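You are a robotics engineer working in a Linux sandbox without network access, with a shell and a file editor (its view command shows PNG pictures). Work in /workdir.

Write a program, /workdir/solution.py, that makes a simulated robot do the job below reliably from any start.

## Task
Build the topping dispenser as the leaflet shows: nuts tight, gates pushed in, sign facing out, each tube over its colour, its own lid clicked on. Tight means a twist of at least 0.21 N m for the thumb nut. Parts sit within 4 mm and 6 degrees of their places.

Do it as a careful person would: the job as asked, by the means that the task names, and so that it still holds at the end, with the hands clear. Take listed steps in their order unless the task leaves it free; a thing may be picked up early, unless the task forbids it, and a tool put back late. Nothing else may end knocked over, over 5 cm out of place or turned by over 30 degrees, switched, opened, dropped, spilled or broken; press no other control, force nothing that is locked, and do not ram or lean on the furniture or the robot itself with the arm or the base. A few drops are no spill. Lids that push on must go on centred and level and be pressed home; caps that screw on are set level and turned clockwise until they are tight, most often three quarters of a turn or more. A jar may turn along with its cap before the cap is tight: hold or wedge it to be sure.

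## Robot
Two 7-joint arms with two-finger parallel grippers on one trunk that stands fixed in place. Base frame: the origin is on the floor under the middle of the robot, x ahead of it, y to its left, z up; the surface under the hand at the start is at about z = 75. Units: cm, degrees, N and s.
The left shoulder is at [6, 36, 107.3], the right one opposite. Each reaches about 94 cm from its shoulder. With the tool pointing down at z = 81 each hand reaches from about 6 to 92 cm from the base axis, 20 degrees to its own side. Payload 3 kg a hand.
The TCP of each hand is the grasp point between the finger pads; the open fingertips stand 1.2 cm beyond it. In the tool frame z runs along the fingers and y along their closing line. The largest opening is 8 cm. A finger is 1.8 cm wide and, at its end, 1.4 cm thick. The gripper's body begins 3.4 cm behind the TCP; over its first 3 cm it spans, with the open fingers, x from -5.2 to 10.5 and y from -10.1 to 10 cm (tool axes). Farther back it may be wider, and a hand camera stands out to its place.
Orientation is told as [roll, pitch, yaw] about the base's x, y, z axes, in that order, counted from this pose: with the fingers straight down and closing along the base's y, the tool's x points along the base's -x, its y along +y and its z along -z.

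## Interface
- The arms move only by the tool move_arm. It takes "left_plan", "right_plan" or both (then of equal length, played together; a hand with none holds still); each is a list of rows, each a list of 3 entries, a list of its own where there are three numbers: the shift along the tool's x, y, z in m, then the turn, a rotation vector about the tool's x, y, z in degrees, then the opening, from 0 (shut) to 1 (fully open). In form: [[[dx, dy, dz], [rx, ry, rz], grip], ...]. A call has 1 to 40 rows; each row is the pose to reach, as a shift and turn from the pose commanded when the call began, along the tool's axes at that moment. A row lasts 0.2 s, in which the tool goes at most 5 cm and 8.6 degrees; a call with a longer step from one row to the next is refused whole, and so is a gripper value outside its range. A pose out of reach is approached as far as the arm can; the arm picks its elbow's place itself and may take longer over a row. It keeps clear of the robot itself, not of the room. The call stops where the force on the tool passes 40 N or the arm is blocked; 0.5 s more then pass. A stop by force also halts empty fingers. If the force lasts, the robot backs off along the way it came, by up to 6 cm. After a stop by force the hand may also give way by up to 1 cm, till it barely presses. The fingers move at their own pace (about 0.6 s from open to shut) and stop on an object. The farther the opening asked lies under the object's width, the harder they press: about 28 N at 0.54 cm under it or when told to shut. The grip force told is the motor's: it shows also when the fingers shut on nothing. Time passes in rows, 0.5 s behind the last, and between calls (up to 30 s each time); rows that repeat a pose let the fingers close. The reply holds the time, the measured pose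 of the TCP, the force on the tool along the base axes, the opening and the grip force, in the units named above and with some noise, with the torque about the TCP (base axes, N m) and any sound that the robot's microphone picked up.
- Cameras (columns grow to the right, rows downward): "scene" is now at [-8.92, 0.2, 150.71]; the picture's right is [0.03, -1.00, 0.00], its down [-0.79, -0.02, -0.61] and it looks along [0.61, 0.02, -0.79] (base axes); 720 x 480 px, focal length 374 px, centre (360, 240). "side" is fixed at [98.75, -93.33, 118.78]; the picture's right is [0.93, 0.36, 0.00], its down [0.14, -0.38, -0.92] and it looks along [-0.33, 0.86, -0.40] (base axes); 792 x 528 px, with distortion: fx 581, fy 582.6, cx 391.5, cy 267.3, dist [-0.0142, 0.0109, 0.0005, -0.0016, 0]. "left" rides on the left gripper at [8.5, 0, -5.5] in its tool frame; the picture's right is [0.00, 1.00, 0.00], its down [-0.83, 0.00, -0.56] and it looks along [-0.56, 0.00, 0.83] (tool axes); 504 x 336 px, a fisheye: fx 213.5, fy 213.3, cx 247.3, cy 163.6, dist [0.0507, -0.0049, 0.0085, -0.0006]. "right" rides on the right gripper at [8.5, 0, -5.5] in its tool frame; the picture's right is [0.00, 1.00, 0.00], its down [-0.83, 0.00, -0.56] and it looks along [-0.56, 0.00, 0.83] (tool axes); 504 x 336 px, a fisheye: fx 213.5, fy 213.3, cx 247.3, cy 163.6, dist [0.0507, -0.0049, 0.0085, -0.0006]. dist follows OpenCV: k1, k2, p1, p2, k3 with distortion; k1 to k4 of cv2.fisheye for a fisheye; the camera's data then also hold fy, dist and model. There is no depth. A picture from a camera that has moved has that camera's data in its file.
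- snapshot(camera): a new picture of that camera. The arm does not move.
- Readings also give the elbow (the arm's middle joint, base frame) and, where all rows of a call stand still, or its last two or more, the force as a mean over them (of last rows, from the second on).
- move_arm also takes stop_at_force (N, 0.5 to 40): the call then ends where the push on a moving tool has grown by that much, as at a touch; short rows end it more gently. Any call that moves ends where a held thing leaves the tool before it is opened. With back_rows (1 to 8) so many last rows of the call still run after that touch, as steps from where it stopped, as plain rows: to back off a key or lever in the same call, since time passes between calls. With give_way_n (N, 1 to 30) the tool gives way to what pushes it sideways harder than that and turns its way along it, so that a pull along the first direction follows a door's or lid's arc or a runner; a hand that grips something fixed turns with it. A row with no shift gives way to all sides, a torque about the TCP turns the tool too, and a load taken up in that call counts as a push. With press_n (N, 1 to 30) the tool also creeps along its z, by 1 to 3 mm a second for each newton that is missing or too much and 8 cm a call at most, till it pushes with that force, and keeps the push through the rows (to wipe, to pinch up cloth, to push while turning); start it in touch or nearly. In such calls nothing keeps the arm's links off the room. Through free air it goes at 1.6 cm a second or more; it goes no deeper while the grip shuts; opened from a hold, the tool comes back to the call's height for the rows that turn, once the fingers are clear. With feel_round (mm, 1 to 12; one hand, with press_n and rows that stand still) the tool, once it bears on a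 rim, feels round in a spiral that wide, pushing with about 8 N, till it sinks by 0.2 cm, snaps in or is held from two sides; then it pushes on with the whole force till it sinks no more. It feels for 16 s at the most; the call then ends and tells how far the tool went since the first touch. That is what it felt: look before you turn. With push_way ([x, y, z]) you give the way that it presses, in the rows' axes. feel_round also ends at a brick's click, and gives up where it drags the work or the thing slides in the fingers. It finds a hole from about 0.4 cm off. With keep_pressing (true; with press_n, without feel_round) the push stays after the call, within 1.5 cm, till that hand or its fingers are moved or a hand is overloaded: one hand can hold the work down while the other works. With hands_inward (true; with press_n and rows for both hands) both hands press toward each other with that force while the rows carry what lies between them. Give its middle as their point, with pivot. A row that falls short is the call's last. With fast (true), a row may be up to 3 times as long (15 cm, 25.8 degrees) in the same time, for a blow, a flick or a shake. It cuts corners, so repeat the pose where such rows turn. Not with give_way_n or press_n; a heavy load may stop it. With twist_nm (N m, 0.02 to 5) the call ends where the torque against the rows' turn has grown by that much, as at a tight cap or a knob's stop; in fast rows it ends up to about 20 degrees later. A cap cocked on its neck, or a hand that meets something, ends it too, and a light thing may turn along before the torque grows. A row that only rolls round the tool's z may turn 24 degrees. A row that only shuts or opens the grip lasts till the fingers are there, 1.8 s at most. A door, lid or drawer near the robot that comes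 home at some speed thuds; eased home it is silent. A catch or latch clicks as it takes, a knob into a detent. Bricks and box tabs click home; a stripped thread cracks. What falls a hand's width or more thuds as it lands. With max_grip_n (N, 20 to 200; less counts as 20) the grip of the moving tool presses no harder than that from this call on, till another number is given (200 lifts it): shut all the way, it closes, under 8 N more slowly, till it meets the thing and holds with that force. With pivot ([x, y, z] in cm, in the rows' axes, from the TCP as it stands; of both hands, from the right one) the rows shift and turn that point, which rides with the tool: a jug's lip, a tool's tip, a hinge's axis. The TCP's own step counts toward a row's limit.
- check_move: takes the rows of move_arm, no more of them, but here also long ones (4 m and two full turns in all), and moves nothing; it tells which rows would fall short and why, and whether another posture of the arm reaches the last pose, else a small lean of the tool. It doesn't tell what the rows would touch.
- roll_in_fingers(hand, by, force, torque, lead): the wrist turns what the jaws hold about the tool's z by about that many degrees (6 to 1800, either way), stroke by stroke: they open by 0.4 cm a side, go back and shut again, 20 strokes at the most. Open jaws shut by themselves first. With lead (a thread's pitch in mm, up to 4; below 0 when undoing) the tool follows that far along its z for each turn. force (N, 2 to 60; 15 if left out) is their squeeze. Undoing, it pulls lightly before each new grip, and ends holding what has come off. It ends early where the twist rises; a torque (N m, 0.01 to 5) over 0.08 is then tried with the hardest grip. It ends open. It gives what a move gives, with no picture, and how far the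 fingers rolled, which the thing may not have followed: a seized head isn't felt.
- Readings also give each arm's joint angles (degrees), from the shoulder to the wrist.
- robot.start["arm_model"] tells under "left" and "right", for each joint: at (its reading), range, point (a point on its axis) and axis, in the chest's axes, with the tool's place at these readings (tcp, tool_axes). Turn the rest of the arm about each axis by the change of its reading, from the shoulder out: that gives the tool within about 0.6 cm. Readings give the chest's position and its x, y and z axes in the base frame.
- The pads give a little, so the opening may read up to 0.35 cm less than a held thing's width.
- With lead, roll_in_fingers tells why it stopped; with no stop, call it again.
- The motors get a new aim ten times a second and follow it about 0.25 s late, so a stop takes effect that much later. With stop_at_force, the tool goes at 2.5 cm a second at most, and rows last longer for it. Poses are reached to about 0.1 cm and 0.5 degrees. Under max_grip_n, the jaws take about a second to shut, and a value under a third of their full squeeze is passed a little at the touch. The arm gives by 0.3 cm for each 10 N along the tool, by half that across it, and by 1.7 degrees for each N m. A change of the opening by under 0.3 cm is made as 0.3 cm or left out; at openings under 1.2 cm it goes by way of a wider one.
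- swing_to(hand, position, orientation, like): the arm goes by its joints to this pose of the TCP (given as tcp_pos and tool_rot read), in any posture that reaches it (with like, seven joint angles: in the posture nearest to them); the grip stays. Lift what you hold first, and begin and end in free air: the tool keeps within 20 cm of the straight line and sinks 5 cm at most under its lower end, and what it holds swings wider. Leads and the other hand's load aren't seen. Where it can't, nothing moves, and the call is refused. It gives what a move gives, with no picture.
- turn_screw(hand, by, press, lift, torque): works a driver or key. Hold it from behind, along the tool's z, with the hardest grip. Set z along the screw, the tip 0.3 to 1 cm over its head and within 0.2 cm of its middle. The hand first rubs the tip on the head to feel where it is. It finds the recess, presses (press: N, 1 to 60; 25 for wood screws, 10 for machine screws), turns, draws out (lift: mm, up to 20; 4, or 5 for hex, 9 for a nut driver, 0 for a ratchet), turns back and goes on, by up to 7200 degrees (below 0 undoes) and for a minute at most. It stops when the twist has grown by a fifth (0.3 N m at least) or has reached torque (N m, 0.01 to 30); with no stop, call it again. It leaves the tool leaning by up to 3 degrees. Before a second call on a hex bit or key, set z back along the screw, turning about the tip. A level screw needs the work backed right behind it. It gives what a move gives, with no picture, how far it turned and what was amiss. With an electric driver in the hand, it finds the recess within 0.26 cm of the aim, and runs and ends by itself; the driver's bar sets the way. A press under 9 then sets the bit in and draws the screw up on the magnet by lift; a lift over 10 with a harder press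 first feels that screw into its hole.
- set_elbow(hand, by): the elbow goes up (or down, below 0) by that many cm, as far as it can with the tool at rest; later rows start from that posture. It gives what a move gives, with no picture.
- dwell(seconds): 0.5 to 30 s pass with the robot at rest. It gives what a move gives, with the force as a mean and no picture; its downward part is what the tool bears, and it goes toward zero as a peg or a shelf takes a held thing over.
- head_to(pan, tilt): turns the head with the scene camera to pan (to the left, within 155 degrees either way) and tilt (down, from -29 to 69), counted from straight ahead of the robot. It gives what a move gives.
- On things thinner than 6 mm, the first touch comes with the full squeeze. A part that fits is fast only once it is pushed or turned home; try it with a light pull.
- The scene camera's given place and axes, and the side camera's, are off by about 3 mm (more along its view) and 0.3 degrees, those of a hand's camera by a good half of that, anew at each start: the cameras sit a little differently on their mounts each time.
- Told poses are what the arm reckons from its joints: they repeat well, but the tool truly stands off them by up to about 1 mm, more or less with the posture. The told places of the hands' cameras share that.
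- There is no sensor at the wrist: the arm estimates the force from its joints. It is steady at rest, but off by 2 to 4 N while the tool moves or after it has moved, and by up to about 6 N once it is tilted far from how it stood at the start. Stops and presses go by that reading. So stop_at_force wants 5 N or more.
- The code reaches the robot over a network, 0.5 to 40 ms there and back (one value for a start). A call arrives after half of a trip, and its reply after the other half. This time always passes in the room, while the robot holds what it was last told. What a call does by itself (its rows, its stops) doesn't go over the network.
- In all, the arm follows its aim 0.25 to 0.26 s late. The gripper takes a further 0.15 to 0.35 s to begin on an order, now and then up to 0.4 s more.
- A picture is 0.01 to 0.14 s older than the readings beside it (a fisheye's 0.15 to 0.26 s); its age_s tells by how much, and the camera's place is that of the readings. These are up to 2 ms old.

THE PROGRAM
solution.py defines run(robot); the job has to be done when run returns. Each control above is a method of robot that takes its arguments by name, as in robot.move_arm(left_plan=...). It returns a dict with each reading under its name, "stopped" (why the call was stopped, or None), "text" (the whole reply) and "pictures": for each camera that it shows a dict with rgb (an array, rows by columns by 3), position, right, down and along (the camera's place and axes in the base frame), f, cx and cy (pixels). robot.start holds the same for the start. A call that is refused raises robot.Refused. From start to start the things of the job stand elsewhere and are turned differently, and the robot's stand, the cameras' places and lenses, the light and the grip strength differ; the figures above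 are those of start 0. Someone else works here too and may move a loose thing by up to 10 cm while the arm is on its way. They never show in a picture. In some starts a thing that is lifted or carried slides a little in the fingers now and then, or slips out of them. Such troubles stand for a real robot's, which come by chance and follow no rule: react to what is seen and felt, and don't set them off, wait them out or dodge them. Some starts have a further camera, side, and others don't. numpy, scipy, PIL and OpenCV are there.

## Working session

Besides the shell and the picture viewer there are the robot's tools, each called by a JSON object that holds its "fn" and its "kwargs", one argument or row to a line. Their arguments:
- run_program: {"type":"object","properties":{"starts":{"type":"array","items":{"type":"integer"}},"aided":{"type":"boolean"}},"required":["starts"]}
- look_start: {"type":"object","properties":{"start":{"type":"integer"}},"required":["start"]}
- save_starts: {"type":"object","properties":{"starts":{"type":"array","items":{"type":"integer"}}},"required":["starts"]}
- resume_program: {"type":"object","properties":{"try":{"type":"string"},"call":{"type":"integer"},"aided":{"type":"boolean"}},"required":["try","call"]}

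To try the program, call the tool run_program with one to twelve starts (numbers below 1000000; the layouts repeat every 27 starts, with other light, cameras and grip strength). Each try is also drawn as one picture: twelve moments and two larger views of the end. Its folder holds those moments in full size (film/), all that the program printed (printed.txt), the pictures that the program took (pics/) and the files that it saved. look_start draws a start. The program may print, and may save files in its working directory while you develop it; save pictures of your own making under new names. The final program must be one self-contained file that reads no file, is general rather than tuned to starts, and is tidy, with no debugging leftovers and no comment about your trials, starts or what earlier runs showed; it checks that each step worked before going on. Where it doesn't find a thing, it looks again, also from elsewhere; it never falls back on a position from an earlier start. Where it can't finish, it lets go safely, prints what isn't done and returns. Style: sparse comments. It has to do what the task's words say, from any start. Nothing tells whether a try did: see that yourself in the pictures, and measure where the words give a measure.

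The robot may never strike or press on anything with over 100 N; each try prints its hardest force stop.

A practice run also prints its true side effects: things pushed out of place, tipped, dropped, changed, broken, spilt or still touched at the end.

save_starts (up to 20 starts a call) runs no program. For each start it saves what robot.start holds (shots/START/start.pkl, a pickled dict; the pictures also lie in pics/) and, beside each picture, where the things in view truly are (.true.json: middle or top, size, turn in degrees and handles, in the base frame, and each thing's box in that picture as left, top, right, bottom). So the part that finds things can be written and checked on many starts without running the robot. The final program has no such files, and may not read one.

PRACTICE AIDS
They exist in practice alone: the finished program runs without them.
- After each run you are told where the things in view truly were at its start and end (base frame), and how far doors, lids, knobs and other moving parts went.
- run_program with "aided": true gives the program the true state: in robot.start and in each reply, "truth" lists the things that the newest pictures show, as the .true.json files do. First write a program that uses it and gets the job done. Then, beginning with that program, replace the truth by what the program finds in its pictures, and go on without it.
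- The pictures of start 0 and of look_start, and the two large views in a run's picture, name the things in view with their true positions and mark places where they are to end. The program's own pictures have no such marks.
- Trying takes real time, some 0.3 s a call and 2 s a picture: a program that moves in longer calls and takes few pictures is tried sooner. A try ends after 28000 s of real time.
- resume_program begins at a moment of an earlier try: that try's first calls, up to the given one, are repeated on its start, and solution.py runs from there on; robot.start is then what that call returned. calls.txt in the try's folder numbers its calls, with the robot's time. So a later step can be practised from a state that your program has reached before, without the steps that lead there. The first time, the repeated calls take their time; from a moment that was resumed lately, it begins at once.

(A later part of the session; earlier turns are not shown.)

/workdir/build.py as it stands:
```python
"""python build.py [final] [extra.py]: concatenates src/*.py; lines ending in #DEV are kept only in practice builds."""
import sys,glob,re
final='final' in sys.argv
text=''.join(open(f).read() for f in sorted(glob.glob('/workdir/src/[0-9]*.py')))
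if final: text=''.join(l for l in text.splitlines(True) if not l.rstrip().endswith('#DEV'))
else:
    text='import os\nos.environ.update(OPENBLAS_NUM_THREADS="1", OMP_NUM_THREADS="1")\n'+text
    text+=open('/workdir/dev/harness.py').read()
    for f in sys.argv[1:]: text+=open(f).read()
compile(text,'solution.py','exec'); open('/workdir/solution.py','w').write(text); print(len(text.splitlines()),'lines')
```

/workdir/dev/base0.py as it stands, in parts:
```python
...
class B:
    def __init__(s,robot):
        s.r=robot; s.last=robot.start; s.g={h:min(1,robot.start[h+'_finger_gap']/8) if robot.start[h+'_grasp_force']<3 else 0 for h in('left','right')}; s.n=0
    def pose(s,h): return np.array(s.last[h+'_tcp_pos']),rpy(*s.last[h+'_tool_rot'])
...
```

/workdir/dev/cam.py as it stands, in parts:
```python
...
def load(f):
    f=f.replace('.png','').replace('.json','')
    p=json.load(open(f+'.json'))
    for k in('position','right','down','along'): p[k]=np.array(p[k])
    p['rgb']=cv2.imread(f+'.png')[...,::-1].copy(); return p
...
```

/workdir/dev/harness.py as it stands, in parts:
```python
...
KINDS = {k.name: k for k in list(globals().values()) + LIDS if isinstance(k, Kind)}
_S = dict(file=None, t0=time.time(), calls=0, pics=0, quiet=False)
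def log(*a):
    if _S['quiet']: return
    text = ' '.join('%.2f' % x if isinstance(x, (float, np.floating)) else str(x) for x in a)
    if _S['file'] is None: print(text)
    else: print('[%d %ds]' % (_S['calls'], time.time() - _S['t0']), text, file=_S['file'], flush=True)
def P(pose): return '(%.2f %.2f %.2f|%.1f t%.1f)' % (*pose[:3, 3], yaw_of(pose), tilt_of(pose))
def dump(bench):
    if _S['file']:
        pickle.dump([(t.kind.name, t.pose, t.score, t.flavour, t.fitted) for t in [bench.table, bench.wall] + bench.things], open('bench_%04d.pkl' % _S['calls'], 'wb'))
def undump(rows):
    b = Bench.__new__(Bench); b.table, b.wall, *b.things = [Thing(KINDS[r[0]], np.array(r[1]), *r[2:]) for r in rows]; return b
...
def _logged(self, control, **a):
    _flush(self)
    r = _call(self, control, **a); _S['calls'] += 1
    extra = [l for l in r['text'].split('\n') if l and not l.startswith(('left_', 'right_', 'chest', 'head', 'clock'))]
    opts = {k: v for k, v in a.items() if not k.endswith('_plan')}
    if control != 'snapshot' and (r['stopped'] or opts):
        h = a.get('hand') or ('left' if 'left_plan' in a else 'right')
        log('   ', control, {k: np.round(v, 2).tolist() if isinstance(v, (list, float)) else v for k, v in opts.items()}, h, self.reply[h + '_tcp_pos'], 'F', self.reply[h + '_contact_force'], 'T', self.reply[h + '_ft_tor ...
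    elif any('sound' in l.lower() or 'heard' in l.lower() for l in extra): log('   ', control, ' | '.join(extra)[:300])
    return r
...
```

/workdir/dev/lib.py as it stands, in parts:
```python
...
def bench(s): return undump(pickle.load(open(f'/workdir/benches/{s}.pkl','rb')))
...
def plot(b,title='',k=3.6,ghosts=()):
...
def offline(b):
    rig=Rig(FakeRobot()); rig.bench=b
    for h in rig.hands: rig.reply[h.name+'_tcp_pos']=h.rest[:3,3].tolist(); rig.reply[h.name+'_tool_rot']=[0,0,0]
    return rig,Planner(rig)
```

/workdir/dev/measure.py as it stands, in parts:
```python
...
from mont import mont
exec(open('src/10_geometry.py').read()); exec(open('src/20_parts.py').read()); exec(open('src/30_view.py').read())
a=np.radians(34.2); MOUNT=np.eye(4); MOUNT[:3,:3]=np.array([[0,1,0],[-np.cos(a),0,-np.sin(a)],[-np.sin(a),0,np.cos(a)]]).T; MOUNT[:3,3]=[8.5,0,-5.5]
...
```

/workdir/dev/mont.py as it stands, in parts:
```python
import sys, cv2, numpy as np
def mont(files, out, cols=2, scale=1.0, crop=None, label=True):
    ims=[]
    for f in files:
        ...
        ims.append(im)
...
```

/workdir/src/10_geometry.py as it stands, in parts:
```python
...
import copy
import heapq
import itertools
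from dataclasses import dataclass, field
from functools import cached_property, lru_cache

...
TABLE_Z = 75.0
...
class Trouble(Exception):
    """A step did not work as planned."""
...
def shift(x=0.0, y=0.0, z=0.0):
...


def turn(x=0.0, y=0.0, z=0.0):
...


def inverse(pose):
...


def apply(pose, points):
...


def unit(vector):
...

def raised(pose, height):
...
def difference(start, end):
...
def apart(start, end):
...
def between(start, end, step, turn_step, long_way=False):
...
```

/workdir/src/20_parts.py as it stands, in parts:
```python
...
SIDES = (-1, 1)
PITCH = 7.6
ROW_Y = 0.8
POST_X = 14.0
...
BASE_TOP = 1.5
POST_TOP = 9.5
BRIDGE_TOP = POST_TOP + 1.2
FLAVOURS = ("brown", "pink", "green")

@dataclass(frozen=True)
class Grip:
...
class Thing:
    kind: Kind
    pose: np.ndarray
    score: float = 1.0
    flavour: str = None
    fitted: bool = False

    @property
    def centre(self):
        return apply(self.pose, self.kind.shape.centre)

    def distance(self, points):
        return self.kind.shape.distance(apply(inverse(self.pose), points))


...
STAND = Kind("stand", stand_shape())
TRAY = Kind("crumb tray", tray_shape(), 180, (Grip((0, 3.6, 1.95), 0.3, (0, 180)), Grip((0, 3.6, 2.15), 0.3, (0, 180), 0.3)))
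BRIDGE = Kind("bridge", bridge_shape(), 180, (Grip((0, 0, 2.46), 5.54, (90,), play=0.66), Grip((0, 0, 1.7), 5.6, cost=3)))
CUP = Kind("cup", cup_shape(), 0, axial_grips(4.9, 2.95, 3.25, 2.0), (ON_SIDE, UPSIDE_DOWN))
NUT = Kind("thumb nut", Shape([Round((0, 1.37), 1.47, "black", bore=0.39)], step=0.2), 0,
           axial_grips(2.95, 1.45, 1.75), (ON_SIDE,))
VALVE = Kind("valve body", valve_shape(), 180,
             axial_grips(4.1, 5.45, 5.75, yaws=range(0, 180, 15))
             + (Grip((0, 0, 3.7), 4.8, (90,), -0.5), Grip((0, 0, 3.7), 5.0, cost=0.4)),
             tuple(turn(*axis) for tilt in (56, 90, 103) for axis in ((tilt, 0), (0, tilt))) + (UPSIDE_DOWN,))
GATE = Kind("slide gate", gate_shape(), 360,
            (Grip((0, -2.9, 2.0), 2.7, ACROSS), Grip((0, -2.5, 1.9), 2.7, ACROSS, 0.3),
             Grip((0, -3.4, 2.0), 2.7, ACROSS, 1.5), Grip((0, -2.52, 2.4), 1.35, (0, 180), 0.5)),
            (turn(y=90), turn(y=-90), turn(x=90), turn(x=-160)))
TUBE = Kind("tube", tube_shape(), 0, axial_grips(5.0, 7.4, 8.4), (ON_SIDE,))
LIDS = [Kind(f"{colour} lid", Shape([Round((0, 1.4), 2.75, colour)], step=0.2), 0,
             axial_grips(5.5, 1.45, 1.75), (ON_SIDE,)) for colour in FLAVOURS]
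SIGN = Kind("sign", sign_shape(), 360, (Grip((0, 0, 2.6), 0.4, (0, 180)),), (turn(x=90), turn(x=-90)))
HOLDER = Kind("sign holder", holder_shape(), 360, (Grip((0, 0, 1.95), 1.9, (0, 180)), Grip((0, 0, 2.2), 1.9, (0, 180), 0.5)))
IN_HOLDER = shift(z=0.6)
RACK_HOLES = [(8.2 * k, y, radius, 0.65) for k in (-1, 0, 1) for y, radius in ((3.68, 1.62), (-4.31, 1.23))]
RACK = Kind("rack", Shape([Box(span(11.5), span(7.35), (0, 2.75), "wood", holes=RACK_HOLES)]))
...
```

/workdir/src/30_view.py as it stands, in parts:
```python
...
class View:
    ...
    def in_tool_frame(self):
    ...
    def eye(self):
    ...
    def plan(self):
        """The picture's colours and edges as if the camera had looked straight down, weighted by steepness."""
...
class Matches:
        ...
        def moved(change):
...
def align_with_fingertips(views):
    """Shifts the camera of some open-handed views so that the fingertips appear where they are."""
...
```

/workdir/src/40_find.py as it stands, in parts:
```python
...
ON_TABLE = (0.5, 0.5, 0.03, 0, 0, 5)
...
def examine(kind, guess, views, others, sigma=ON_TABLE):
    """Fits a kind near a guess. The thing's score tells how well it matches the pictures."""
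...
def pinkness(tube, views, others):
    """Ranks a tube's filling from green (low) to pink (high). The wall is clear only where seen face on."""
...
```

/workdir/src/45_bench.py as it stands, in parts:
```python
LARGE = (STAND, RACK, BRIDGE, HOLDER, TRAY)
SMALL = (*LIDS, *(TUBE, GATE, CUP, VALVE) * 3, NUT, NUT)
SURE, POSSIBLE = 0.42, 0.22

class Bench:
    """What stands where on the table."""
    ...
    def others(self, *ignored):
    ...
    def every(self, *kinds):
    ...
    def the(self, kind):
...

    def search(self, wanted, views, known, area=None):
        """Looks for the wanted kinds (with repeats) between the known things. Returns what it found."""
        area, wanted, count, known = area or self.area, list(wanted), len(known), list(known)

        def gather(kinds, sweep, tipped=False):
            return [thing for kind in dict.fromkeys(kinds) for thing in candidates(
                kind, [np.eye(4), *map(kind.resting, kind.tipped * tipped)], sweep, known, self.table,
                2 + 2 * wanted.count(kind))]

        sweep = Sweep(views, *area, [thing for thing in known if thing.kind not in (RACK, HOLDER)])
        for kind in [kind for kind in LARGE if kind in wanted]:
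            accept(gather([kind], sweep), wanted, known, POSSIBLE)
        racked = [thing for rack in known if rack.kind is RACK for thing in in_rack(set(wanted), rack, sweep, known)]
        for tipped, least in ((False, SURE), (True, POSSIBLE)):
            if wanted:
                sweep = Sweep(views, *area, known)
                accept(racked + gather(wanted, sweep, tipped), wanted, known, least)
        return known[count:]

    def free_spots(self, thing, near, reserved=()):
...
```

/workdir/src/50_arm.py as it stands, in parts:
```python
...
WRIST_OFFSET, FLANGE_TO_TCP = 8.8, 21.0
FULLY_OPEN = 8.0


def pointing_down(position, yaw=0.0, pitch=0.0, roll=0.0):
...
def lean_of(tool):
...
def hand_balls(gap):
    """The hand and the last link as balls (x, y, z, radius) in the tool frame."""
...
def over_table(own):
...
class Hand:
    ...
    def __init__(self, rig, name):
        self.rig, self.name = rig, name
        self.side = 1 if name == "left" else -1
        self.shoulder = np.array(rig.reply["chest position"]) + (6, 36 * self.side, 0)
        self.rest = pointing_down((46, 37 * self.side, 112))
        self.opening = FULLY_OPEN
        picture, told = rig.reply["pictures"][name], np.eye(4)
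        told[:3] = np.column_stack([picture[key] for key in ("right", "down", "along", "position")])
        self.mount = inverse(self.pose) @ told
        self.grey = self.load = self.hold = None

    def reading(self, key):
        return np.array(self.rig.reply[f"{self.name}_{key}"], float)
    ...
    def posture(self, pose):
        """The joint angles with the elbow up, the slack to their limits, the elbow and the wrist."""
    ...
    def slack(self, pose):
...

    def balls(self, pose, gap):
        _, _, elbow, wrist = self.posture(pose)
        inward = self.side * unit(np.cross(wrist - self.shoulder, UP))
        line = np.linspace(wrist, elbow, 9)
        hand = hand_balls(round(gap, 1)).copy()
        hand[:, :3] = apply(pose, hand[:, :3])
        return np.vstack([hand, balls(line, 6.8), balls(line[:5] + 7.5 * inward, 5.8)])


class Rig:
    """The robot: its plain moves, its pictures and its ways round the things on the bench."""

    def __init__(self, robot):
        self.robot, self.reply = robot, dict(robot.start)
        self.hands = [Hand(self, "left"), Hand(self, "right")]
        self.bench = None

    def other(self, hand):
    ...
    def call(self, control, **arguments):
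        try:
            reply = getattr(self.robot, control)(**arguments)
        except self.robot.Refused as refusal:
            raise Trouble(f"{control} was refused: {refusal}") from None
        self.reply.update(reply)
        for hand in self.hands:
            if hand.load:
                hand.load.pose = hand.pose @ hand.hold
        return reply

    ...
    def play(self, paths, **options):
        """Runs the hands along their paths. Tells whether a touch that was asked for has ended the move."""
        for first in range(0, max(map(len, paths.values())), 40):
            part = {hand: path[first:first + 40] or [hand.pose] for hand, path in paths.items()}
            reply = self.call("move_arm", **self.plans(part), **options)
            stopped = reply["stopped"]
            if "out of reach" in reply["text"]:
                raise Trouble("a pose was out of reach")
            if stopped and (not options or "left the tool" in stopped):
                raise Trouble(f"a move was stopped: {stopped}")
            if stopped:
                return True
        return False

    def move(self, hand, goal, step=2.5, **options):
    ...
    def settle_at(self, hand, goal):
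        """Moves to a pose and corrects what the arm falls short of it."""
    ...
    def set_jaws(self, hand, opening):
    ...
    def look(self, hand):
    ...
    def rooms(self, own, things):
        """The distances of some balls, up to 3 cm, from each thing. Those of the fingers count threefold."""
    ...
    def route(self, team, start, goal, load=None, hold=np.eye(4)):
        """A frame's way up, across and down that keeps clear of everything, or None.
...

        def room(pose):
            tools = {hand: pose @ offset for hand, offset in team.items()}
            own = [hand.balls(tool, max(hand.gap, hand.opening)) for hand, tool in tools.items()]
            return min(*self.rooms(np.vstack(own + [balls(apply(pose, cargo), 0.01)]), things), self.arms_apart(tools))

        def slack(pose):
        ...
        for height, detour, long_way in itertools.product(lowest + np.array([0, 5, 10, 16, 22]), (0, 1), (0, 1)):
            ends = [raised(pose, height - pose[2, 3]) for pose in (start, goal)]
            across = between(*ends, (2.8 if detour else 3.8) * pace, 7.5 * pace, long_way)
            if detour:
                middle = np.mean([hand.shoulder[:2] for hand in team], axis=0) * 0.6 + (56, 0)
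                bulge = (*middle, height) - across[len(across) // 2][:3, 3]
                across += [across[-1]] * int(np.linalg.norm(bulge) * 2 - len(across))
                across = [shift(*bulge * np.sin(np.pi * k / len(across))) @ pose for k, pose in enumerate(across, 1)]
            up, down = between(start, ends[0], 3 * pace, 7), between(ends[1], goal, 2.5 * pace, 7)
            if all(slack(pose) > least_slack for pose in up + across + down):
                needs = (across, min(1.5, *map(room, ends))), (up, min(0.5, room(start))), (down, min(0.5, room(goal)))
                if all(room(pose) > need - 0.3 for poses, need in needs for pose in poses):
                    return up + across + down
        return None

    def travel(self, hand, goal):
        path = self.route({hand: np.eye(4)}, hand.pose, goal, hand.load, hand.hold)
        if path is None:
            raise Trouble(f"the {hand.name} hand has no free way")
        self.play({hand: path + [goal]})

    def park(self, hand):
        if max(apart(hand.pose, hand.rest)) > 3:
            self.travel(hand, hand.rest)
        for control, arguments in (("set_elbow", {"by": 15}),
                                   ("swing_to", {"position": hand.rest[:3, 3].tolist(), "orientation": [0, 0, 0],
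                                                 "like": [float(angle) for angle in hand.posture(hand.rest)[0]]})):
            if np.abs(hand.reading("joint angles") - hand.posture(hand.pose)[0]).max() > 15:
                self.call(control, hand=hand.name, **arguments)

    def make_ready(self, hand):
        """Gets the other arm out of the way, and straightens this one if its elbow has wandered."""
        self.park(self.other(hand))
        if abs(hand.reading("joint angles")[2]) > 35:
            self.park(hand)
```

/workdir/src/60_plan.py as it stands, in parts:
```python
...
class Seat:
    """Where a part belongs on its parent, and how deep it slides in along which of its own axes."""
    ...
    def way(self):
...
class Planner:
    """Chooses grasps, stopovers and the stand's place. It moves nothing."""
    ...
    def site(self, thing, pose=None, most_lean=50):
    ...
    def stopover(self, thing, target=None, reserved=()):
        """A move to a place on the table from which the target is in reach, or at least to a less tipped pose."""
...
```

{"fn": "run_program", "kwargs": {
  "starts": [17]
}}

```text
start 17: the program ran to its end; ended at 40 s after 20 calls; force stops 0; side effects: pressed on wall right with the arm or base; picture: runs/012_start17/film.png
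truly, at the start (base frame, cm): dispenser stand middle [61.7, -4.7, 80.9], turned -95.0 degrees; crumb tray middle [42.8, 35.3, 75.8], turned 69.0 degrees; dispenser bridge middle [76.5, -1.7, 75.8], turned -85.0 degrees; topping sign middle [58.3, 28.9, 76.9], turned -117.0 degrees; topping cup middle [49.8, 16.7, 76.6], turned -92.0 degrees; valve body middle [34.5, -7.5, 77.7], turned 102.0 degrees; slide gate middle [49.5, -10.3, 76.3], turned -171.0 degrees; chocolate chip tube middle [66.0, -53.6, 79.6], turned -114.0 degrees; topping cup middle [89.3, 32.6, 76.6], turned -176.0 degrees; valve body middle [59.0, -42.2, 77.7], turned -58.0 degrees; slide gate middle [41.5, -39.6, 76.3], turned 8.0 degrees; sprinkle tube middle [90.0, -41.4, 79.6], turned 146.0 degrees; topping cup middle [45.5, 1.1, 76.6], turned 58.0 degrees; valve body middle [74.0, -53.0, 77.7], turned -92.0 degrees; slide gate middle [50.6, -46.3, 76.3], turned 103.0 degrees; pistachio tube middle [51.9, -26.9, 79.6], turned 25.0 degrees
truly, at the end (base frame, cm): dispenser stand middle [61.7, -4.7, 80.9], turned -95.0 degrees; crumb tray middle [42.8, 35.3, 75.8], turned 69.0 degrees; dispenser bridge middle [76.5, -1.7, 75.8], turned -85.0 degrees; topping sign middle [58.3, 28.9, 76.9], turned -117.0 degrees; topping cup middle [49.8, 16.7, 76.6], turned -92.0 degrees; valve body middle [34.5, -7.5, 77.7], turned 102.0 degrees; slide gate middle [49.5, -10.3, 76.3], turned -171.0 degrees; chocolate chip tube middle [66.0, -53.6, 79.6], turned -114.0 degrees; topping cup middle [89.3, 32.6, 76.6], turned -176.0 degrees; valve body middle [59.0, -42.2, 77.7], turned -58.0 degrees; slide gate middle [41.5, -39.6, 76.3], turned 8.0 degrees; sprinkle tube middle [90.0, -41.4, 79.6],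 turned 146.0 degrees; topping cup middle [45.5, 1.1, 76.6], turned 58.0 degrees; valve body middle [74.0, -53.0, 77.7], turned -92.0 degrees; slide gate middle [50.6, -46.3, 76.3], turned 103.0 degrees; pistachio tube middle [51.9, -26.9, 79.6], turned 25.0 degrees
```

```bash
cd /workdir && cut -d' ' -f3- runs/012*/log.txt
```

```text
57 9 -20 108 0 [ 14   5  14 111  -1  64  29] 16 [0.01 0.  ] [  8  -3   9 120   0  62  17] 16 [0.01 0.1 ]
57 9 -20 100 24 [ 16   3  13 133 -28  26  51] 4 [0.04 0.27] [  6  -4  11 143 -18  19  34] 3 [0.04 0.21]
57 9 -20 92 24 [ 18  13   8 133 -44  17  66] 1 [0.03 0.15] [  6   7   7 142 -41  10  53] -1 [0.08 0.15]
57 9 -20 92 32 [ 25  13   0 132 -68  14  89] -3 [0.01 0.22] [ 14   8  -4 139 -80   5  88] -5 [0.04 0.2 ]
57 9 -20 92 38 [ 28  13  -4 131 -88  14 108] -5 [0.09 0.1 ] [  15    9   -4  136 -107    7  116] -8 [0.07 0.28]
    move_arm {} left [56.96, 8.86, 91.91] F [0.3, -0.7, 1.0] T [0.1, 0.27, 0.09] gap 8.00 left joints allow a turn about the tool's z of: [310.0, -140.0] | right joints allow a turn about the tool's z of: [30.0, -310.0] | the right forearm leant on something, up to 178 N | hardest press of base, trunk or arm so far: 177 N | stops so far: 1 | stopped in row 1 (right hand): the arm was blocked; the commanded pose is now the measured one
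a move was stopped: stopped in row 1 (right hand): the arm was blocked; the commanded pose is now the measured one
57 9 -20 92 44 [ 88  27 -63 138 -41  -5  76] -5 [0.17 6.  ] [ -66   42   83  140 -111   43   95] -8 [1.17 5.67]
    move_arm {} left [56.98, 8.97, 92.04] F [-0.2, -0.8, 1.1] T [0.03, 0.22, 0.18] gap 8.00 left joints allow a turn about the tool's z of: [340.0, -150.0] | right joints allow a turn about the tool's z of: [40.0, -350.0] | the right forearm leant on something, up to 26 N | hardest press of base, trunk or arm so far: 177 N | stops so far: 2 | stopped in row 5 (right hand): the arm was blocked (forearm on something outside); the commanded pose is now the measured one
a move was stopped: stopped in row 5 (right hand): the arm was blocked (forearm on something outside); the commanded pose is now the measured one
57 9 -20 92 50 [ 99  43 -74 141 -35 -18  83] -9 [0.05 3.2 ] [ -67   44   82  144 -130   48  110] -15 [0.11 0.53]
57 9 -20 92 38 [ 88  26 -63 138 -42  -5  77] -5 [0.09 0.25] [ -66   44   82  140 -112   43   96] -8 [0.09 0.2 ]
57 9 -20 100 24 [ 70   4 -42 133 -21  24  47] 4 [0.05 0.1 ] [-75  44  97 137 -76  50  69] 3 [0.33 0.38]
    move_arm {} left [57.05, 8.9, 100.0] F [0.6, -0.3, 1.0] T [0.06, 0.18, 0.19] gap 8.00 left joints allow a turn about the tool's z of: [250.0, -70.0] | right joints allow a turn about the tool's z of: [70.0, -270.0] | the right forearm leant on something, up to 43 N | hardest press of base, trunk or arm so far: 177 N | stops so far: 3 | stopped in row 2 (right hand): the arm was blocked (forearm on something outside); the commanded pose is now the measured one
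a move was stopped: stopped in row 2 (right hand): the arm was blocked (forearm on something outside); the commanded pose is now the measured one
57 9 -20 108 0 [ 70   4 -42 133 -20  25  46] 5 [ 8.  23.5] [-76  40  98 136 -72  48  67] 3 [ 7.75 23.21]
    move_arm {} left [57.06, 7.35, 100.69] F [-0.2, -0.3, 1.1] T [0.05, 0.11, 0.09] gap 8.00 left joints allow a turn about the tool's z of: [250.0, -130.0] | right joints allow a turn about the tool's z of: [80.0, -270.0] | the right forearm leant on something, up to 42 N | hardest press of base, trunk or arm so far: 177 N | stops so far: 4 | stopped in row 3 (right hand): the arm was blocked (forearm on something outside); the commanded pose is now the measured one
a move was stopped: stopped in row 3 (right hand): the arm was blocked (forearm on something outside); the commanded pose is now the measured one
57 -9 -38 108 0 [ 70   5 -40 130 -16  28  44] 6 [17.91 21.7 ] [-79  38  99 137 -67  48  62] 4 [18.22 21.52]
    move_arm {} left [56.97, 5.24, 100.52] F [1.7, -0.5, -1.0] T [0.06, 0.23, 0.09] gap 8.00 left joints allow a turn about the tool's z of: [250.0, -120.0] | right joints allow a turn about the tool's z of: [80.0, -270.0] | the right forearm leant on something, up to 28 N | hardest press of base, trunk or arm so far: 177 N | stops so far: 5 | stopped in row 3 (right hand): the arm was blocked (forearm on something outside); the commanded pose is now the measured one
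a move was stopped: stopped in row 3 (right hand): the arm was blocked (forearm on something outside); the commanded pose is now the measured one
57 -9 -38 100 24 [ 70   7 -38 128 -15  29  44] 6 [14.25  2.41] [-82  39 100 138 -68  47  60] 4 [14.98  2.46]
    move_arm {} left [57.05, 4.86, 100.31] F [0.6, -0.3, 0.9] T [0.12, 0.12, 0.06] gap 8.00 left joints allow a turn about the tool's z of: [260.0, -120.0] | right joints allow a turn about the tool's z of: [80.0, -270.0] | the right forearm leant on something, up to 56 N | hardest press of base, trunk or arm so far: 177 N | stops so far: 6 | stopped in row 2 (right hand): the arm was blocked (forearm on something outside); the commanded pose is now the measured one
a move was stopped: stopped in row 2 (right hand): the arm was blocked (forearm on something outside); the commanded pose is now the measured one
57 -9 -38 92 24 [ 69   8 -37 127 -14  29  44] 6 [16.16  2.5 ] [-84  35 100 138 -65  44  58] 4 [17.    2.64]
    move_arm {} left [56.88, 1.04, 98.09] F [0.8, -1.4, 1.3] T [0.15, 0.23, 0.14] gap 8.00 left joints allow a turn about the tool's z of: [270.0, -120.0] | right joints allow a turn about the tool's z of: [80.0, -270.0] | the right forearm leant on something, up to 40 N | hardest press of base, trunk or arm so far: 177 N | stops so far: 7 | stopped in row 4 (right hand): the arm was blocked (forearm on something outside); the commanded pose is now the measured one
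a move was stopped: stopped in row 4 (right hand): the arm was blocked (forearm on something outside); the commanded pose is now the measured one
57 -9 -38 92 32 [ 71  14 -36 125 -16  25  51] 5 [11.74  7.6 ] [-89  32  97 142 -69  35  58] 1 [12.61  7.67]
    move_arm {} left [56.95, -8.29, 92.43] F [-1.6, 0.0, -0.7] T [0.08, -0.08, 0.13] gap 8.00 left joints allow a turn about the tool's z of: [300.0, -110.0] | right joints allow a turn about the tool's z of: [40.0, -360.0] | the right forearm leant on something, up to 43 N | hardest press of base, trunk or arm so far: 177 N | stops so far: 8 | stopped in row 7 (right hand): the arm was blocked (forearm on something outside); the commanded pose is now the measured one
a move was stopped: stopped in row 7 (right hand): the arm was blocked (forearm on something outside); the commanded pose is now the measured one
57 -9 -38 92 38 [ 82  32 -42 116 -25  14  72] 1 [0.83 1.52] [ -87   25   78  142 -105   14   82] -8 [2.77 2.63]
    move_arm {} left [56.84, -8.68, 92.06] F [0.2, -1.2, 0.1] T [0.18, 0.13, 0.17] gap 8.00 left joints allow a turn about the tool's z of: [310.0, -110.0] | right joints allow a turn about the tool's z of: [60.0, -360.0] | the right forearm leant on something, up to 40 N | hardest press of base, trunk or arm so far: 177 N | stops so far: 9 | stopped in row 3 (right hand): the arm was blocked (forearm on something outside); the commanded pose is now the measured one
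a move was stopped: stopped in row 3 (right hand): the arm was blocked (forearm on something outside); the commanded pose is now the measured one
57 -9 -38 92 44 [ 86  35 -47 117 -28  12  77] 0 [0.36 4.01] [ -88   28   77  142 -115   16   88] -10 [2.08 5.93]
    move_arm {} left [56.88, -8.71, 92.09] F [0.1, 0.5, 0.7] T [0.0, 0.14, 0.04] gap 8.00 left joints allow a turn about the tool's z of: [310.0, -110.0] | right joints allow a turn about the tool's z of: [60.0, -360.0] | the right forearm leant on something, up to 57 N | hardest press of base, trunk or arm so far: 177 N | stops so far: 10 | stopped in row 2 (right hand): the arm was blocked; the commanded pose is now the measured one
a move was stopped: stopped in row 2 (right hand): the arm was blocked; the commanded pose is now the measured one
57 -9 -38 92 50 [ 87  36 -48 117 -28  11  78] -0 [0.33 9.4 ] [ -86   26   76  141 -117   14   92] -10 [ 2.06 11.44]
57 -9 -38 92 38 [ 83  34 -43 116 -26  14  74] 1 [0.13 0.21] [ -86   28   73  140 -118   14   91] -10 [0.13 0.25]
57 -9 -38 100 24 [ 70  22 -28 109 -11  35  53] 8 [0.11 0.2 ] [-109   29  103  144  -58   29   38] 2 [0.11 0.59]
    move_arm {} left [56.98, -8.98, 101.13] F [1.0, -0.5, 0.7] T [0.16, 0.1, 0.06] gap 8.00 left joints allow a turn about the tool's z of: [270.0, -100.0] | right joints allow a turn about the tool's z of: [110.0, -250.0] | the right forearm leant on something, up to 15 N | hardest press of base, trunk or arm so far: 177 N | stops so far: 11 | stopped in row 3 (right hand): the arm was blocked (forearm on something outside); the commanded pose is now the measured one
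a move was stopped: stopped in row 3 (right hand): the arm was blocked (forearm on something outside); the commanded pose is now the measured one
57 -9 -38 108 0 [ 68  21 -27 107  -9  39  50] 10 [ 6.87 21.3 ] [-108   31  104  142  -55   34   36] 3 [ 7.18 22.01]
end; cpu 0.42
```

```bash
cd /workdir
cat > /tmp/p.py <<'EOF'
exec(open('dev/lib.py').read())
st=pickle.load(open('shots/17/start.pkl','rb'))
def fk(m,q):
    T=shift(*st['chest position']); J=[]
    for p,a,d in zip(m['point'],m['axis'],q-np.array(m['at'])):
        J.append((apply(T,p),T[:3,:3]@a)); T=T@shift(*p)@turn(*np.array(a)*d)@shift(*-np.array(p))
    tool=shift(*m['tcp']); tool[:3,:3]=np.array(m['tool_axes']).T; T=T@tool
    return T,np.array([np.r_[np.cross(a,T[:3,3]-p)*np.pi/180,a] for p,a in J]).T
for h,y in(('left',9),('right',-20)):
    m=st['arm_model'][h]; q=np.array(m['at'])
    for z,p in((108,0),(100,24),(92,24),(92,32),(92,38),(92,44)):
        for goal in between(fk(m,q)[0],pointing_down((57,y,z),0,-p),2,4):
            for _ in range(3):
                T,J=fk(m,q); q=q+J.T@np.linalg.solve(J@J.T+1e-4*np.eye(6),difference(T,goal))
        print(h,z,p,np.round(q))
EOF
python /tmp/p.py
```

```text
left 108 0 [ 14.   5.  14. 111.  -1.  64.  29.]
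left 100 24 [ 16.   3.  13. 133. -28.  26.  52.]
left 92 24 [ 17.  13.   9. 133. -44.  17.  66.]
left 92 32 [ 24.  13.   0. 132. -68.  14.  89.]
left 92 38 [ 28.  13.  -3. 131. -87.  14. 108.]
left 92 44 [  30.   13.   -4.  130. -103.   18.  124.]
right 108 0 [  9.  -3.   9. 120.   0.  62.  17.]
right 100 24 [  6.  -4.  11. 143. -19.  19.  34.]
right 92 24 [  5.   7.   8. 142. -42.  10.  53.]
right 92 32 [ 14.   8.  -3. 139. -79.   5.  88.]
right 92 38 [  16.    9.   -5.  135. -107.    6.  117.]
right 92 44 [  16.    9.   -2.  135. -126.   11.  136.]
```

```bash
cd /workdir && cut -c1-330 runs/011_start20/log.txt | tail -5; python - <<'EOF'
s=open('src/50_arm.py').read()
s=s.replace('''        self.grey = self.load = self.hold = None
''','''        self.grey = self.load = self.hold = None
        self.model = {key: np.array(value, float) for key, value in rig.robot.start["arm_model"][name].items()}
''')
a=s.index('    def balls(self'); b=s.index('class Rig')
s=s[:a]+'''    def chain(self, joints):
        """The tool's pose, and a point and the axis of each joint."""
        frame, points, axes = shift(*self.rig.reply["chest position"]), [], []
        for point, axis, angle in zip(self.model["point"], self.model["axis"], joints - self.model["at"]):
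            points.append(apply(frame, point))
            axes.append(frame[:3, :3] @ axis)
            frame = frame @ shift(*point) @ turn(*axis * angle) @ shift(*-point)
        tool = shift(*self.model["tcp"])
        tool[:3, :3] = self.model["tool_axes"].T
        return frame @ tool, np.array(points), np.array(axes)

    def follow(self, path):
        """The elbow and wrist along a path as the robot's least joint motion leads them, or None near a limit.

        At a joint's limit the robot would throw its elbow aside.
        """
        joints, arms = self.reading("joint angles"), []
        if max(apart(self.pose, path[0])) > 10:
            joints = np.array(self.posture(path[0])[0])
        for pose in path:
            for _ in range(2 if arms else 6):
                tool, points, axes = self.chain(joints)
                jacobian = np.vstack([np.radians(np.cross(axes, tool[:3, 3] - points)).T, axes.T])
                joints = joints + jacobian.T @ np.linalg.solve(jacobian @ jacobian.T + 1e-4 * np.eye(6),
                                                               difference(tool, pose))
            low, high = self.model["range"].T
            if (np.minimum(joints - low, high - joints) < JOINT_MARGINS).any():
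                return None
            arms.append((points[3], points[4]))
        return arms

    def balls(self, pose, gap, arm=None):
        elbow, wrist = arm or self.posture(pose)[2:]
        inward = self.side * unit(np.cross(wrist - self.shoulder, elbow - self.shoulder))
        line = np.linspace(wrist, elbow, 9)
        hand = hand_balls(round(gap, 1)).copy()
        hand[:, :3] = apply(pose, hand[:, :3])
        return np.vstack([hand, balls(line, 6.8), balls(line[:5] + 7.5 * inward, 5.8)])


'''+s[b:]
s=s.replace('FULLY_OPEN = 8.0\n','JOINT_MARGINS = (8, 8, 8, 2, 8, 8, 6)\nFULLY_OPEN = 8.0\n')
s=s.replace('''        for first in range(0, max(map(len, paths.values())), 40):
''','''        if not all(hand.follow(path) for hand, path in paths.items()):
            raise Trouble("a move would bring a joint to its limit")
        for first in range(0, max(map(len, paths.values())), 40):
''')
s=s.replace('''        def room(pose):
            tools = {hand: pose @ offset for hand, offset in team.items()}
            own = [hand.balls(tool, max(hand.gap, hand.opening)) for hand, tool in tools.items()]
''','''        def room(pose, arms):
            tools = {hand: pose @ offset for hand, offset in team.items()}
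            own = [hand.balls(tools[hand], max(hand.gap, hand.opening), arm) for hand, arm in zip(team, arms)]
''')
a=s.index('            up, down = between(start, ends[0]'); b=s.index('    def travel(')
s=s[:a]+'''            up, down = between(start, ends[0], 3 * pace, 7), between(ends[1], goal, 2.5 * pace, 7)
            path = [start] + up + across + down
            if all(slack(pose) > least_slack for pose in path):
                arms = [hand.follow([pose @ offset for pose in path]) for hand, offset in team.items()]
                if all(arms):
                    states = list(zip(path, zip(*arms)))
                    first, top, over, last = [room(*states[k]) for k in (0, len(up), -len(down) - 1, -1)]
                    needs = ([min(0.5, first)] * len(up) + [min(1.5, top, over)] * len(across)
                             + [min(0.5, last)] * len(down))
                    if all(room(*state) > need - 0.3 for state, need in zip(states[1:], needs)):
                        return path[1:]
        return None

'''+s[b:]
a=s.index('    def travel(')
s=s[:a]+'''    def travel(self, hand, goal):
        if abs(hand.reading("joint angles")[2]) > 15:
            self.call("set_elbow", hand=hand.name, by=15)
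        path = self.route({hand: np.eye(4)}, hand.pose, goal, hand.load, hand.hold)
        if path is None:
            raise Trouble(f"the {hand.name} hand has no free way")
        self.play({hand: path + [goal]})

    def park(self, hand):
        if max(apart(hand.pose, hand.rest)) > 3:
            self.travel(hand, hand.rest)
        upright = [float(angle) for angle in hand.posture(hand.rest)[0]]
        if np.abs(hand.reading("joint angles") - upright).max() > 25:
            self.call("swing_to", hand=hand.name, position=hand.rest[:3, 3].tolist(), orientation=[0, 0, 0],
                      like=upright)

    def make_ready(self, hand):
        """Gets the other arm out of the way, and straightens this one if its elbow has wandered."""
        self.park(self.other(hand))
        if abs(hand.reading("joint angles")[2]) > 45:
            self.park(hand)
'''
open('src/50_arm.py','w').write(s)
EOF
cat > src/70_handle.py <<'EOF'


# ---------------------------------------------------------------- handling parts

SURVEY = [(x, pitch, ys) for x, pitch in ((70, 0), (60, 15), (41, 20)) for ys in ((38, -12), (12, -38))]
IN_HAND = (0.2, 0.05, 0.06, 0.7, 2, 1)
IN_PLACE = (0.12, 0.12, 0.02, 0, 0, 1)
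ASKEW = (0.3, 0.3, 0.2, 3, 3, 3)


class Worker:
    """Looks at parts, takes them, puts them down and fits them."""

    def __init__(self, robot):
        self.rig = Rig(robot)
        self.bench = self.planner = None

    def tour(self, height=107):
        """Takes pictures of the whole table with both hands, from above everything."""
        rig, views = self.rig, {hand: [] for hand in self.rig.hands}
        for hand in rig.hands:
            hand.opening = FULLY_OPEN
        rig.play({hand: between(hand.pose, raised(hand.pose, 108 - hand.pose[2, 3]), 3, 7) for hand in rig.hands})
        for x, pitch, ys in SURVEY:
            goals = {hand: pointing_down((x, y, height), 0, pitch) for hand, y in zip(rig.hands, ys)}
            rig.play({hand: between(hand.pose, goal, 3.5, 7) + [goal] for hand, goal in goals.items()})
            for hand in rig.hands:
                views[hand].append(rig.look(hand))
        return views

    def refit(self, thing, views, sigma=ON_TABLE, least=POSSIBLE):
        """Refines a thing's pose, but not its height, and tells whether it was seen where it is expected."""
        seen = examine(thing.kind, thing.pose, views, self.bench.others(thing), sigma)
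        log("  refit", thing.kind.name, P(seen.pose), difference(thing.pose, seen.pose), seen.score)  #DEV
        if seen.score < least:
            return False
        self.bench.relocate(thing, raised(seen.pose, thing.pose[2, 3] - seen.pose[2, 3]))
        thing.score = seen.score
        return True

    def look_round(self, hand, point):
        """Views of a point from some sides."""
        views = []
        for yaw in (0, -70, 70):
            out = unit((point - hand.shoulder) * (1, 1, 0))
            heading = np.degrees(np.arctan2(out[1], out[0])) + yaw
            for back, pitch, height in itertools.product((0, 6, -8, 12, -16, 20), (0, 20), (20, 33)):
                pose = pointing_down((*(point - back * out)[:2], TABLE_Z + height), heading, pitch)
                own = hand.balls(pose, FULLY_OPEN)
                if (hand.slack(pose) > 1 and self.rig.rooms(own, [self.bench.wall, *self.bench.things]).min() > 2
                        and self.rig.route({hand: np.eye(4)}, hand.pose, pose)):
                    self.rig.travel(hand, pose)
                    views.append(self.rig.look(hand))
                    break
        return views

    def find_again(self, thing, hand):
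        """Searches for a thing round its last place, then all over the table."""
        bench, centre = self.bench, thing.centre
        known = bench.others(thing, *bench.riders(thing))
        reach = 14 + thing.kind.shape.radius
        views = [self.rig.look(hand)] + self.look_round(hand, centre)
        found = bench.search([thing.kind], views, known, (centre[:2] - reach, centre[:2] + reach))
        if not found or found[0].score < SURE:
            for each in self.rig.hands:
                self.rig.park(each)
            found += bench.search([thing.kind], sum(self.tour().values(), views), known)
        log("  found again", thing.kind.name, [(P(each.pose), each.score) for each in found])  #DEV
        if not found:
            raise Trouble(f"the {thing.kind.name} can't be found")
        bench.relocate(thing, max(found, key=lambda each: each.score).pose)

    def confirm(self, thing, hand):
        """Looks at a thing from where the hand is. Tells whether it is still about where it was."""
        before, view = thing.pose, self.rig.look(hand)
        for other in self.bench.others(thing):
            if other.kind in SMALL and not other.parent and np.linalg.norm(other.centre - thing.centre) < 13:
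                self.refit(other, [view], least=SURE)
        if not self.refit(thing, [view], least=SEEN):
            self.find_again(thing, hand)
            return False
        distance, angle = apart(before, thing.pose)
        return distance < 0.8 and (angle < 6 or not thing.kind.period)

    def take(self, thing, plan):
        """Takes a thing by the grasp that plan() gives, following it if it has been moved."""
        rig = self.rig
        for _ in range(4):
            grasp = plan()
            if grasp is None:
                raise Trouble(f"there is no way to take the {thing.kind.name}")
            hand, tool = grasp.hand, thing.pose @ grasp.take
            log(" take", thing.kind.name, P(thing.pose), hand.name, grasp.grip, "lean %.0f" % lean_of(tool), grasp.cost)  #DEV
            tips = over_table(hand.balls(tool, grasp.grip.width)) + TABLE_Z
            hover = apply(thing.pose, thing.kind.shape.skin)[:, 2].max() + 2.2 - tips
            rig.make_ready(hand)
            hand.opening = FULLY_OPEN
            rig.travel(hand, raised(tool, max(hover + 5, TABLE_Z + 12 - tips)))
            if self.confirm(thing, hand):
                rig.move(hand, raised(thing.pose @ grasp.take, hover), 1.5)
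                if self.confirm(thing, hand):
                    break
        else:
            raise Trouble(f"the {thing.kind.name} can't be made out")
        tool = thing.pose @ grasp.take
        rig.set_jaws(hand, grasp.grip.width + grasp.grip.play)
        rig.settle_at(hand, raised(tool, hover - 1.5))
        if rig.move(hand, tool, 0.35, stop_at_force=6) and apart(hand.pose, tool)[0] > 0.25:
            raise Trouble(f"the fingers met something over the {thing.kind.name}")
        rig.settle_at(hand, tool)
        rig.set_jaws(hand, 0)
        log("  gripped", hand.gap, hand.reading("grasp_force"), hand.reading("contact_force"), difference(tool, hand.pose))  #DEV
        if not -min(0.5, 0.8 * grasp.grip.width) < hand.gap - grasp.grip.width < 0.3:
            rig.set_jaws(hand, max(hand.gap + 0.6, grasp.grip.width + grasp.grip.play))
            raise Trouble(f"the {thing.kind.name} wasn't gripped well")
        hand.load, hand.hold, hand.play = thing, grasp.hold, grasp.grip.play
        rig.move(hand, raised(tool, 3), 0.6)
        return grasp

    def check_hold(self, hand, view):
        """Measures how the load lies in the fingers."""
        hold, score = fit(hand.load.kind.shape, hand.hold, [view.in_tool_frame()], IN_HAND,
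                          about=inverse(hand.hold)[:3, 3])
        log("  hold", difference(hand.hold, hold), score, "gap", hand.gap)  #DEV
        hand.hold, hand.load.pose = hold, hand.pose @ hold

    def release(self, hand):
        hand.load = None
        self.rig.set_jaws(hand, hand.gap + 0.2 + min(hand.play, 1))
        self.rig.move(hand, raised(hand.pose, 4), 0.8)

    def put_down(self, hand, goal):
        rig, thing = self.rig, hand.load
        rig.travel(hand, raised(goal @ inverse(hand.hold), 3))
        self.check_hold(hand, rig.look(hand))
        tool = goal @ inverse(hand.hold)
        if not rig.move(hand, raised(tool, 0.4), 0.4, stop_at_force=6):
            rig.move(hand, raised(tool, -0.1), 0.15, stop_at_force=6)
        if hand.pose[2, 3] > tool[2, 3] + 0.8:
            raise Trouble(f"something is in the way under the {thing.kind.name}")
        self.release(hand)
        self.bench.relocate(thing, goal)

    def relay(self, thing, plan):
        grasp = self.take(thing, plan)
        self.put_down(grasp.hand, grasp.goal)

    def aim(self, hand, seat):
        """Brings the load to the mouth of its seat, looking at both on the way."""
        rig, stand = self.rig, self.bench.the(STAND)
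        rig.travel(hand, raised(seat.pose(seat.depth + 1.5) @ inverse(hand.hold), 6))
        view = rig.look(hand)
        self.check_hold(hand, view)
        if not self.refit(stand, [view]):
            raise Trouble("the stand isn't where it was")
        self.refit(seat.parent, [view], IN_PLACE)
        rig.move(hand, raised(seat.pose(seat.depth + 1.5) @ inverse(hand.hold), 1.5), 1)
        views = [view, rig.look(hand)]
        self.check_hold(hand, views[-1])
        self.refit(seat.parent, views, IN_PLACE)
        rig.move(hand, seat.pose(seat.depth + 0.8) @ inverse(hand.hold), 0.5)
        rig.settle_at(hand, seat.pose(seat.depth + 0.4) @ inverse(hand.hold))

    def shortfall(self, hand, seat):
        return (seat.pose() - hand.load.pose)[:3, 3] @ seat.way

    def slide_in(self, hand, seat):
        rig = self.rig
        rig.move(hand, seat.pose(-0.3) @ inverse(hand.hold), 0.15, stop_at_force=7)
        log("  short", self.shortfall(hand, seat))  #DEV
        if self.shortfall(hand, seat) > 0.2:
            before = hand.pose  #DEV
            rig.play({hand: [hand.pose] * 3}, press_n=10, feel_round=4,
                     push_way=(seat.way @ hand.pose[:3, :3]).tolist())
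            log("  felt", self.shortfall(hand, seat), difference(np.eye(4), inverse(before) @ hand.pose))  #DEV
        if self.shortfall(hand, seat) > 0.2:
            raise Trouble(f"the {hand.load.kind.name} doesn't go home")
        self.release(hand)

    def screw_on(self, hand, seat):
        rig = self.rig
        rig.move(hand, seat.pose() @ inverse(hand.hold), 0.12, stop_at_force=6)
        log("  short", self.shortfall(hand, seat))  #DEV
        hand.load = None
        for _ in range(2):
            rig.call("roll_in_fingers", hand=hand.name, by=1800, force=20, torque=0.3, lead=1.25)
        hand.opening = hand.gap
        self.release(hand)

    def press_on(self, hand, seat):
        rig = self.rig
        rig.move(hand, seat.pose(-0.3) @ inverse(hand.hold), 0.15, stop_at_force=6)
        log("  short", self.shortfall(hand, seat))  #DEV
        rig.play({hand: [hand.pose] * 3}, press_n=28, feel_round=3, push_way=(seat.way @ hand.pose[:3, :3]).tolist())
        log("  felt", self.shortfall(hand, seat))  #DEV
        self.release(hand)

    def install(self, things, seat, finish, most_lean=20):
        """Fits the handiest of some like parts and returns it."""
        planner = self.planner

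        def target(thing):
            return planner.site(thing, seat.pose(), most_lean)

        def direct(thing):
            return planner.grasp(planner.site(thing), target(thing))

        grasps = {thing: direct(thing) for thing in things}
        thing = min(things, key=lambda each: grasps[each].cost if grasps[each] else np.inf)
        for _ in range(3):
            if not direct(thing):
                self.relay(thing, lambda: planner.stopover(thing, target(thing)))
        hand = self.take(thing, lambda: direct(thing)).hand
        self.aim(hand, seat)
        finish(hand, seat)
        thing.pose, thing.parent = seat.pose(), seat.parent
        seen = examine(thing.kind, thing.pose, [self.rig.look(hand)], self.bench.others(thing), ASKEW)
        log("  seated", difference(thing.pose, seen.pose), seen.score)  #DEV
        return thing
EOF
cat > src/90_run.py <<'EOF'


# ---------------------------------------------------------------- the leaflet's steps

COLUMNS = (-1, 0, 1)


class Builder(Worker):
    def __init__(self, robot):
        super().__init__(robot)
        self.fitted = {}

    def survey(self):
        tour = self.tour()
        for hand, views in tour.items():
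            align_with_fingertips(views)
            hand.mount = inverse(views[0].tool) @ views[0].pose
            hand.grey = np.median([view.grey for view in views], axis=0)
            for view in views:
                view.grey = hand.grey
        views = sum(tour.values(), [])
        bench = Bench(views)
        bench.things += bench.search(LARGE + SMALL, views, bench.things)
        self.bench = self.rig.bench = bench
        self.planner = Planner(self.rig)
        bench.things.append(Thing(SIGN, bench.the(HOLDER).pose @ IN_HOLDER, parent=bench.the(HOLDER)))
        tubes = sorted(bench.every(TUBE), key=lambda tube: pinkness(tube, views, bench.things))
        for tube, flavour in zip(tubes, ("green", "brown", "pink")):
            tube.flavour = flavour

    def fit(self, kind, place, parent, offset, depth, finish=None, axis=(0, 0, -1), most_lean=20):
        parent = self.bench.the(STAND) if parent is STAND else self.fitted[parent]
        loose = [thing for thing in self.bench.every(kind)
                 if not thing.parent and thing.flavour in (None, FLAVOURS[place + 1])]
        seat = Seat(parent, shift(*offset), depth, axis)
        self.fitted[kind, place] = self.install(loose, seat, finish or self.slide_in, most_lean)

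    def steps(self):
        def step(kind, *arguments, **options):
            return kind.name, partial(self.fit, kind, *arguments, **options)

        return [("finding the parts", self.survey),
                step(TRAY, 0, STAND, (0, ROW_Y, BASE_TOP), 0.4),
                *[step(CUP, k, (TRAY, 0), (k * PITCH, 0, 0.2), 0.3) for k in COLUMNS],
                step(BRIDGE, 0, STAND, (0, ROW_Y, POST_TOP), 2.3),
                *[step(NUT, k, STAND, (k * POST_X, ROW_Y, BRIDGE_TOP), 1.1, self.screw_on, most_lean=0) for k in SIDES],
                *[step(VALVE, k, (BRIDGE, 0), (k * PITCH, 0, -1), 2.2) for k in COLUMNS],
                *[step(GATE, k, (VALVE, k), (0, -0.65, 2.72), 5.03, axis=(0, 1, 0)) for k in COLUMNS],
                *[step(TUBE, k, (VALVE, k), (0, 0, 4.04), 1.46) for k in COLUMNS],
                *[step(LIDS[k + 1], k, (TUBE, k), (0, 0, 8.1), 1.1, self.press_on, most_lean=10) for k in COLUMNS]]

    def build(self):
        for name, step in self.steps():
            if skip(self, name): continue  #DEV
            step()


def run(robot):
    Builder(robot).build()
EOF
python - <<'EOF'
s=open('src/10_geometry.py').read().replace('from functools import cached_property, lru_cache','from functools import cached_property, lru_cache, partial').replace('import heapq\n','').replace('dataclass, field','dataclass'); open('src/10_geometry.py','w').write(s)
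s=open('src/20_parts.py').read().replace('    fitted: bool = False\n','    parent: "Thing" = None\n'); open('src/20_parts.py','w').write(s)
s=open('src/45_bench.py').read().replace('SURE, POSSIBLE = 0.42, 0.22','SURE, SEEN, POSSIBLE = 0.42, 0.3, 0.22').replace('''    def search(self''','''    def riders(self, thing):
        direct = [other for other in self.things if other.parent is thing]
        return direct + [rider for other in direct for rider in self.riders(other)]

    def relocate(self, thing, pose):
        change = pose @ inverse(thing.pose)
        for rider in self.riders(thing):
            rider.pose = change @ rider.pose
        thing.pose = pose

    def search(self''')
s=s.replace('''        return known[count:]
''','''        for thing in known[count:]:
            sunk = apply(thing.pose, thing.kind.shape.skin)[:, 2].min() - TABLE_Z
            thing.pose = raised(thing.pose, (RACK_FLOOR if thing in racked else 0) - sunk)
        return known[count:]
''')
open('src/45_bench.py','w').write(s)
s=open('src/20_parts.py').read().replace('RACK_HOLES = [(8.2 * k, y, radius, 0.65)','RACK_FLOOR = 0.65\nRACK_HOLES = [(8.2 * k, y, radius, RACK_FLOOR)'); open('src/20_parts.py','w').write(s)
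s=open('src/50_arm.py').read().replace('hand.load.pose = hand.pose @ hand.hold','self.bench.relocate(hand.load, hand.pose @ hand.hold)').replace('self.grey = self.load = self.hold = None','self.grey = self.load = self.hold = self.play = None'); open('src/50_arm.py','w').write(s)
s=open('dev/harness.py').read().replace('t.flavour, t.fitted)','t.flavour)').replace('*r[2:])','*r[2:4])')
s+='''
def _state(b):
    T = [b.bench.table, b.bench.wall] + b.bench.things
    return dict(step=_S['step'], things=[(t.kind.name, t.pose, t.score, t.flavour, T.index(t.parent) if t.parent else None) for t in T], area=b.bench.area,
        fitted={(k.name, p): T.index(t) for (k, p), t in b.fitted.items()}, hands=[(h.mount, h.grey, h.opening, h.model) for h in b.rig.hands],
        rest={k: v for k, v in vars(b).items() if isinstance(v, np.ndarray)})
def restore(b, st):
    b.bench = b.rig.bench = undump(st['things']); b.bench.area = st['area']; b.planner = Planner(b.rig)
    T = [b.bench.table, b.bench.wall] + b.bench.things
    for t, r in zip(T, st['things']): t.parent = T[r[4]] if r[4] else None
    b.fitted = {(KINDS[k], p): T[i] for (k, p), i in st['fitted'].items()}
    for h, r in zip(b.rig.hands, st['hands']): h.mount, h.grey, h.opening, h.model = r
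    vars(b).update(st['rest'])
def skip(b, name):
    _S['step'] = _S.get('step', -1) + 1
    st = globals().get('RESUME')
    if st and _S['step'] < st['step'] or _S['step'] > globals().get('LAST', 99): return True
    if st and _S['step'] == st['step']: restore(b, st)
    log('STEP', _S['step'], name)
    if b.bench: pickle.dump(_state(b), open('state_%02d.pkl' % _S['step'], 'wb'))
    return False
'''
open('dev/harness.py','w').write(s)
s=open('build.py').read().replace("    for f in sys.argv[1:]: text+=open(f).read()\n","    for f in sys.argv[1:]: text+='RESUME = pickle.loads(%r)\\n'%open(f,'rb').read() if f.endswith('.pkl') else 'LAST = %s\\n'%f if f.isdigit() else open(f).read()\n"); open('build.py','w').write(s)
EOF
python build.py
```

```text
[21 76s]     set_elbow {'hand': 'left', 'by': 15} left [45.9, 37.04, 112.02] F [0.5, -0.6, 0.5] T [-0.05, 0.47, -0.15] gap 8.01 left hand out of reach, approached as far as the arm can: row 1
[22 77s]     swing_to {'hand': 'left', 'position': [46.0, 37.0, 112.0], 'orientation': [0, 0, 0], 'like': [-1.42, -28.03, 0.0, 139.02, -0.0, 69.02, -1.42]} left [45.96, 36.97, 112.03] F [1.2, 0.6, 1.4] T [-0.09, 0.51, -0.15] gap 8.01 
[22 77s] [ -0.8 -28.2  -0.6 139.6  -0.2  68.5  -1.2] [ -1.42 -28.18   0.   139.11   0.11  68.97  -1.46]
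[23 78s] [ -0.4 -27.6  -1.  139.   -0.3  69.1  -1.5] [ -1.57 -27.71   0.   138.57   0.2   69.56  -2.04]
[23 78s] end; cpu 19.63
1765 lines
```

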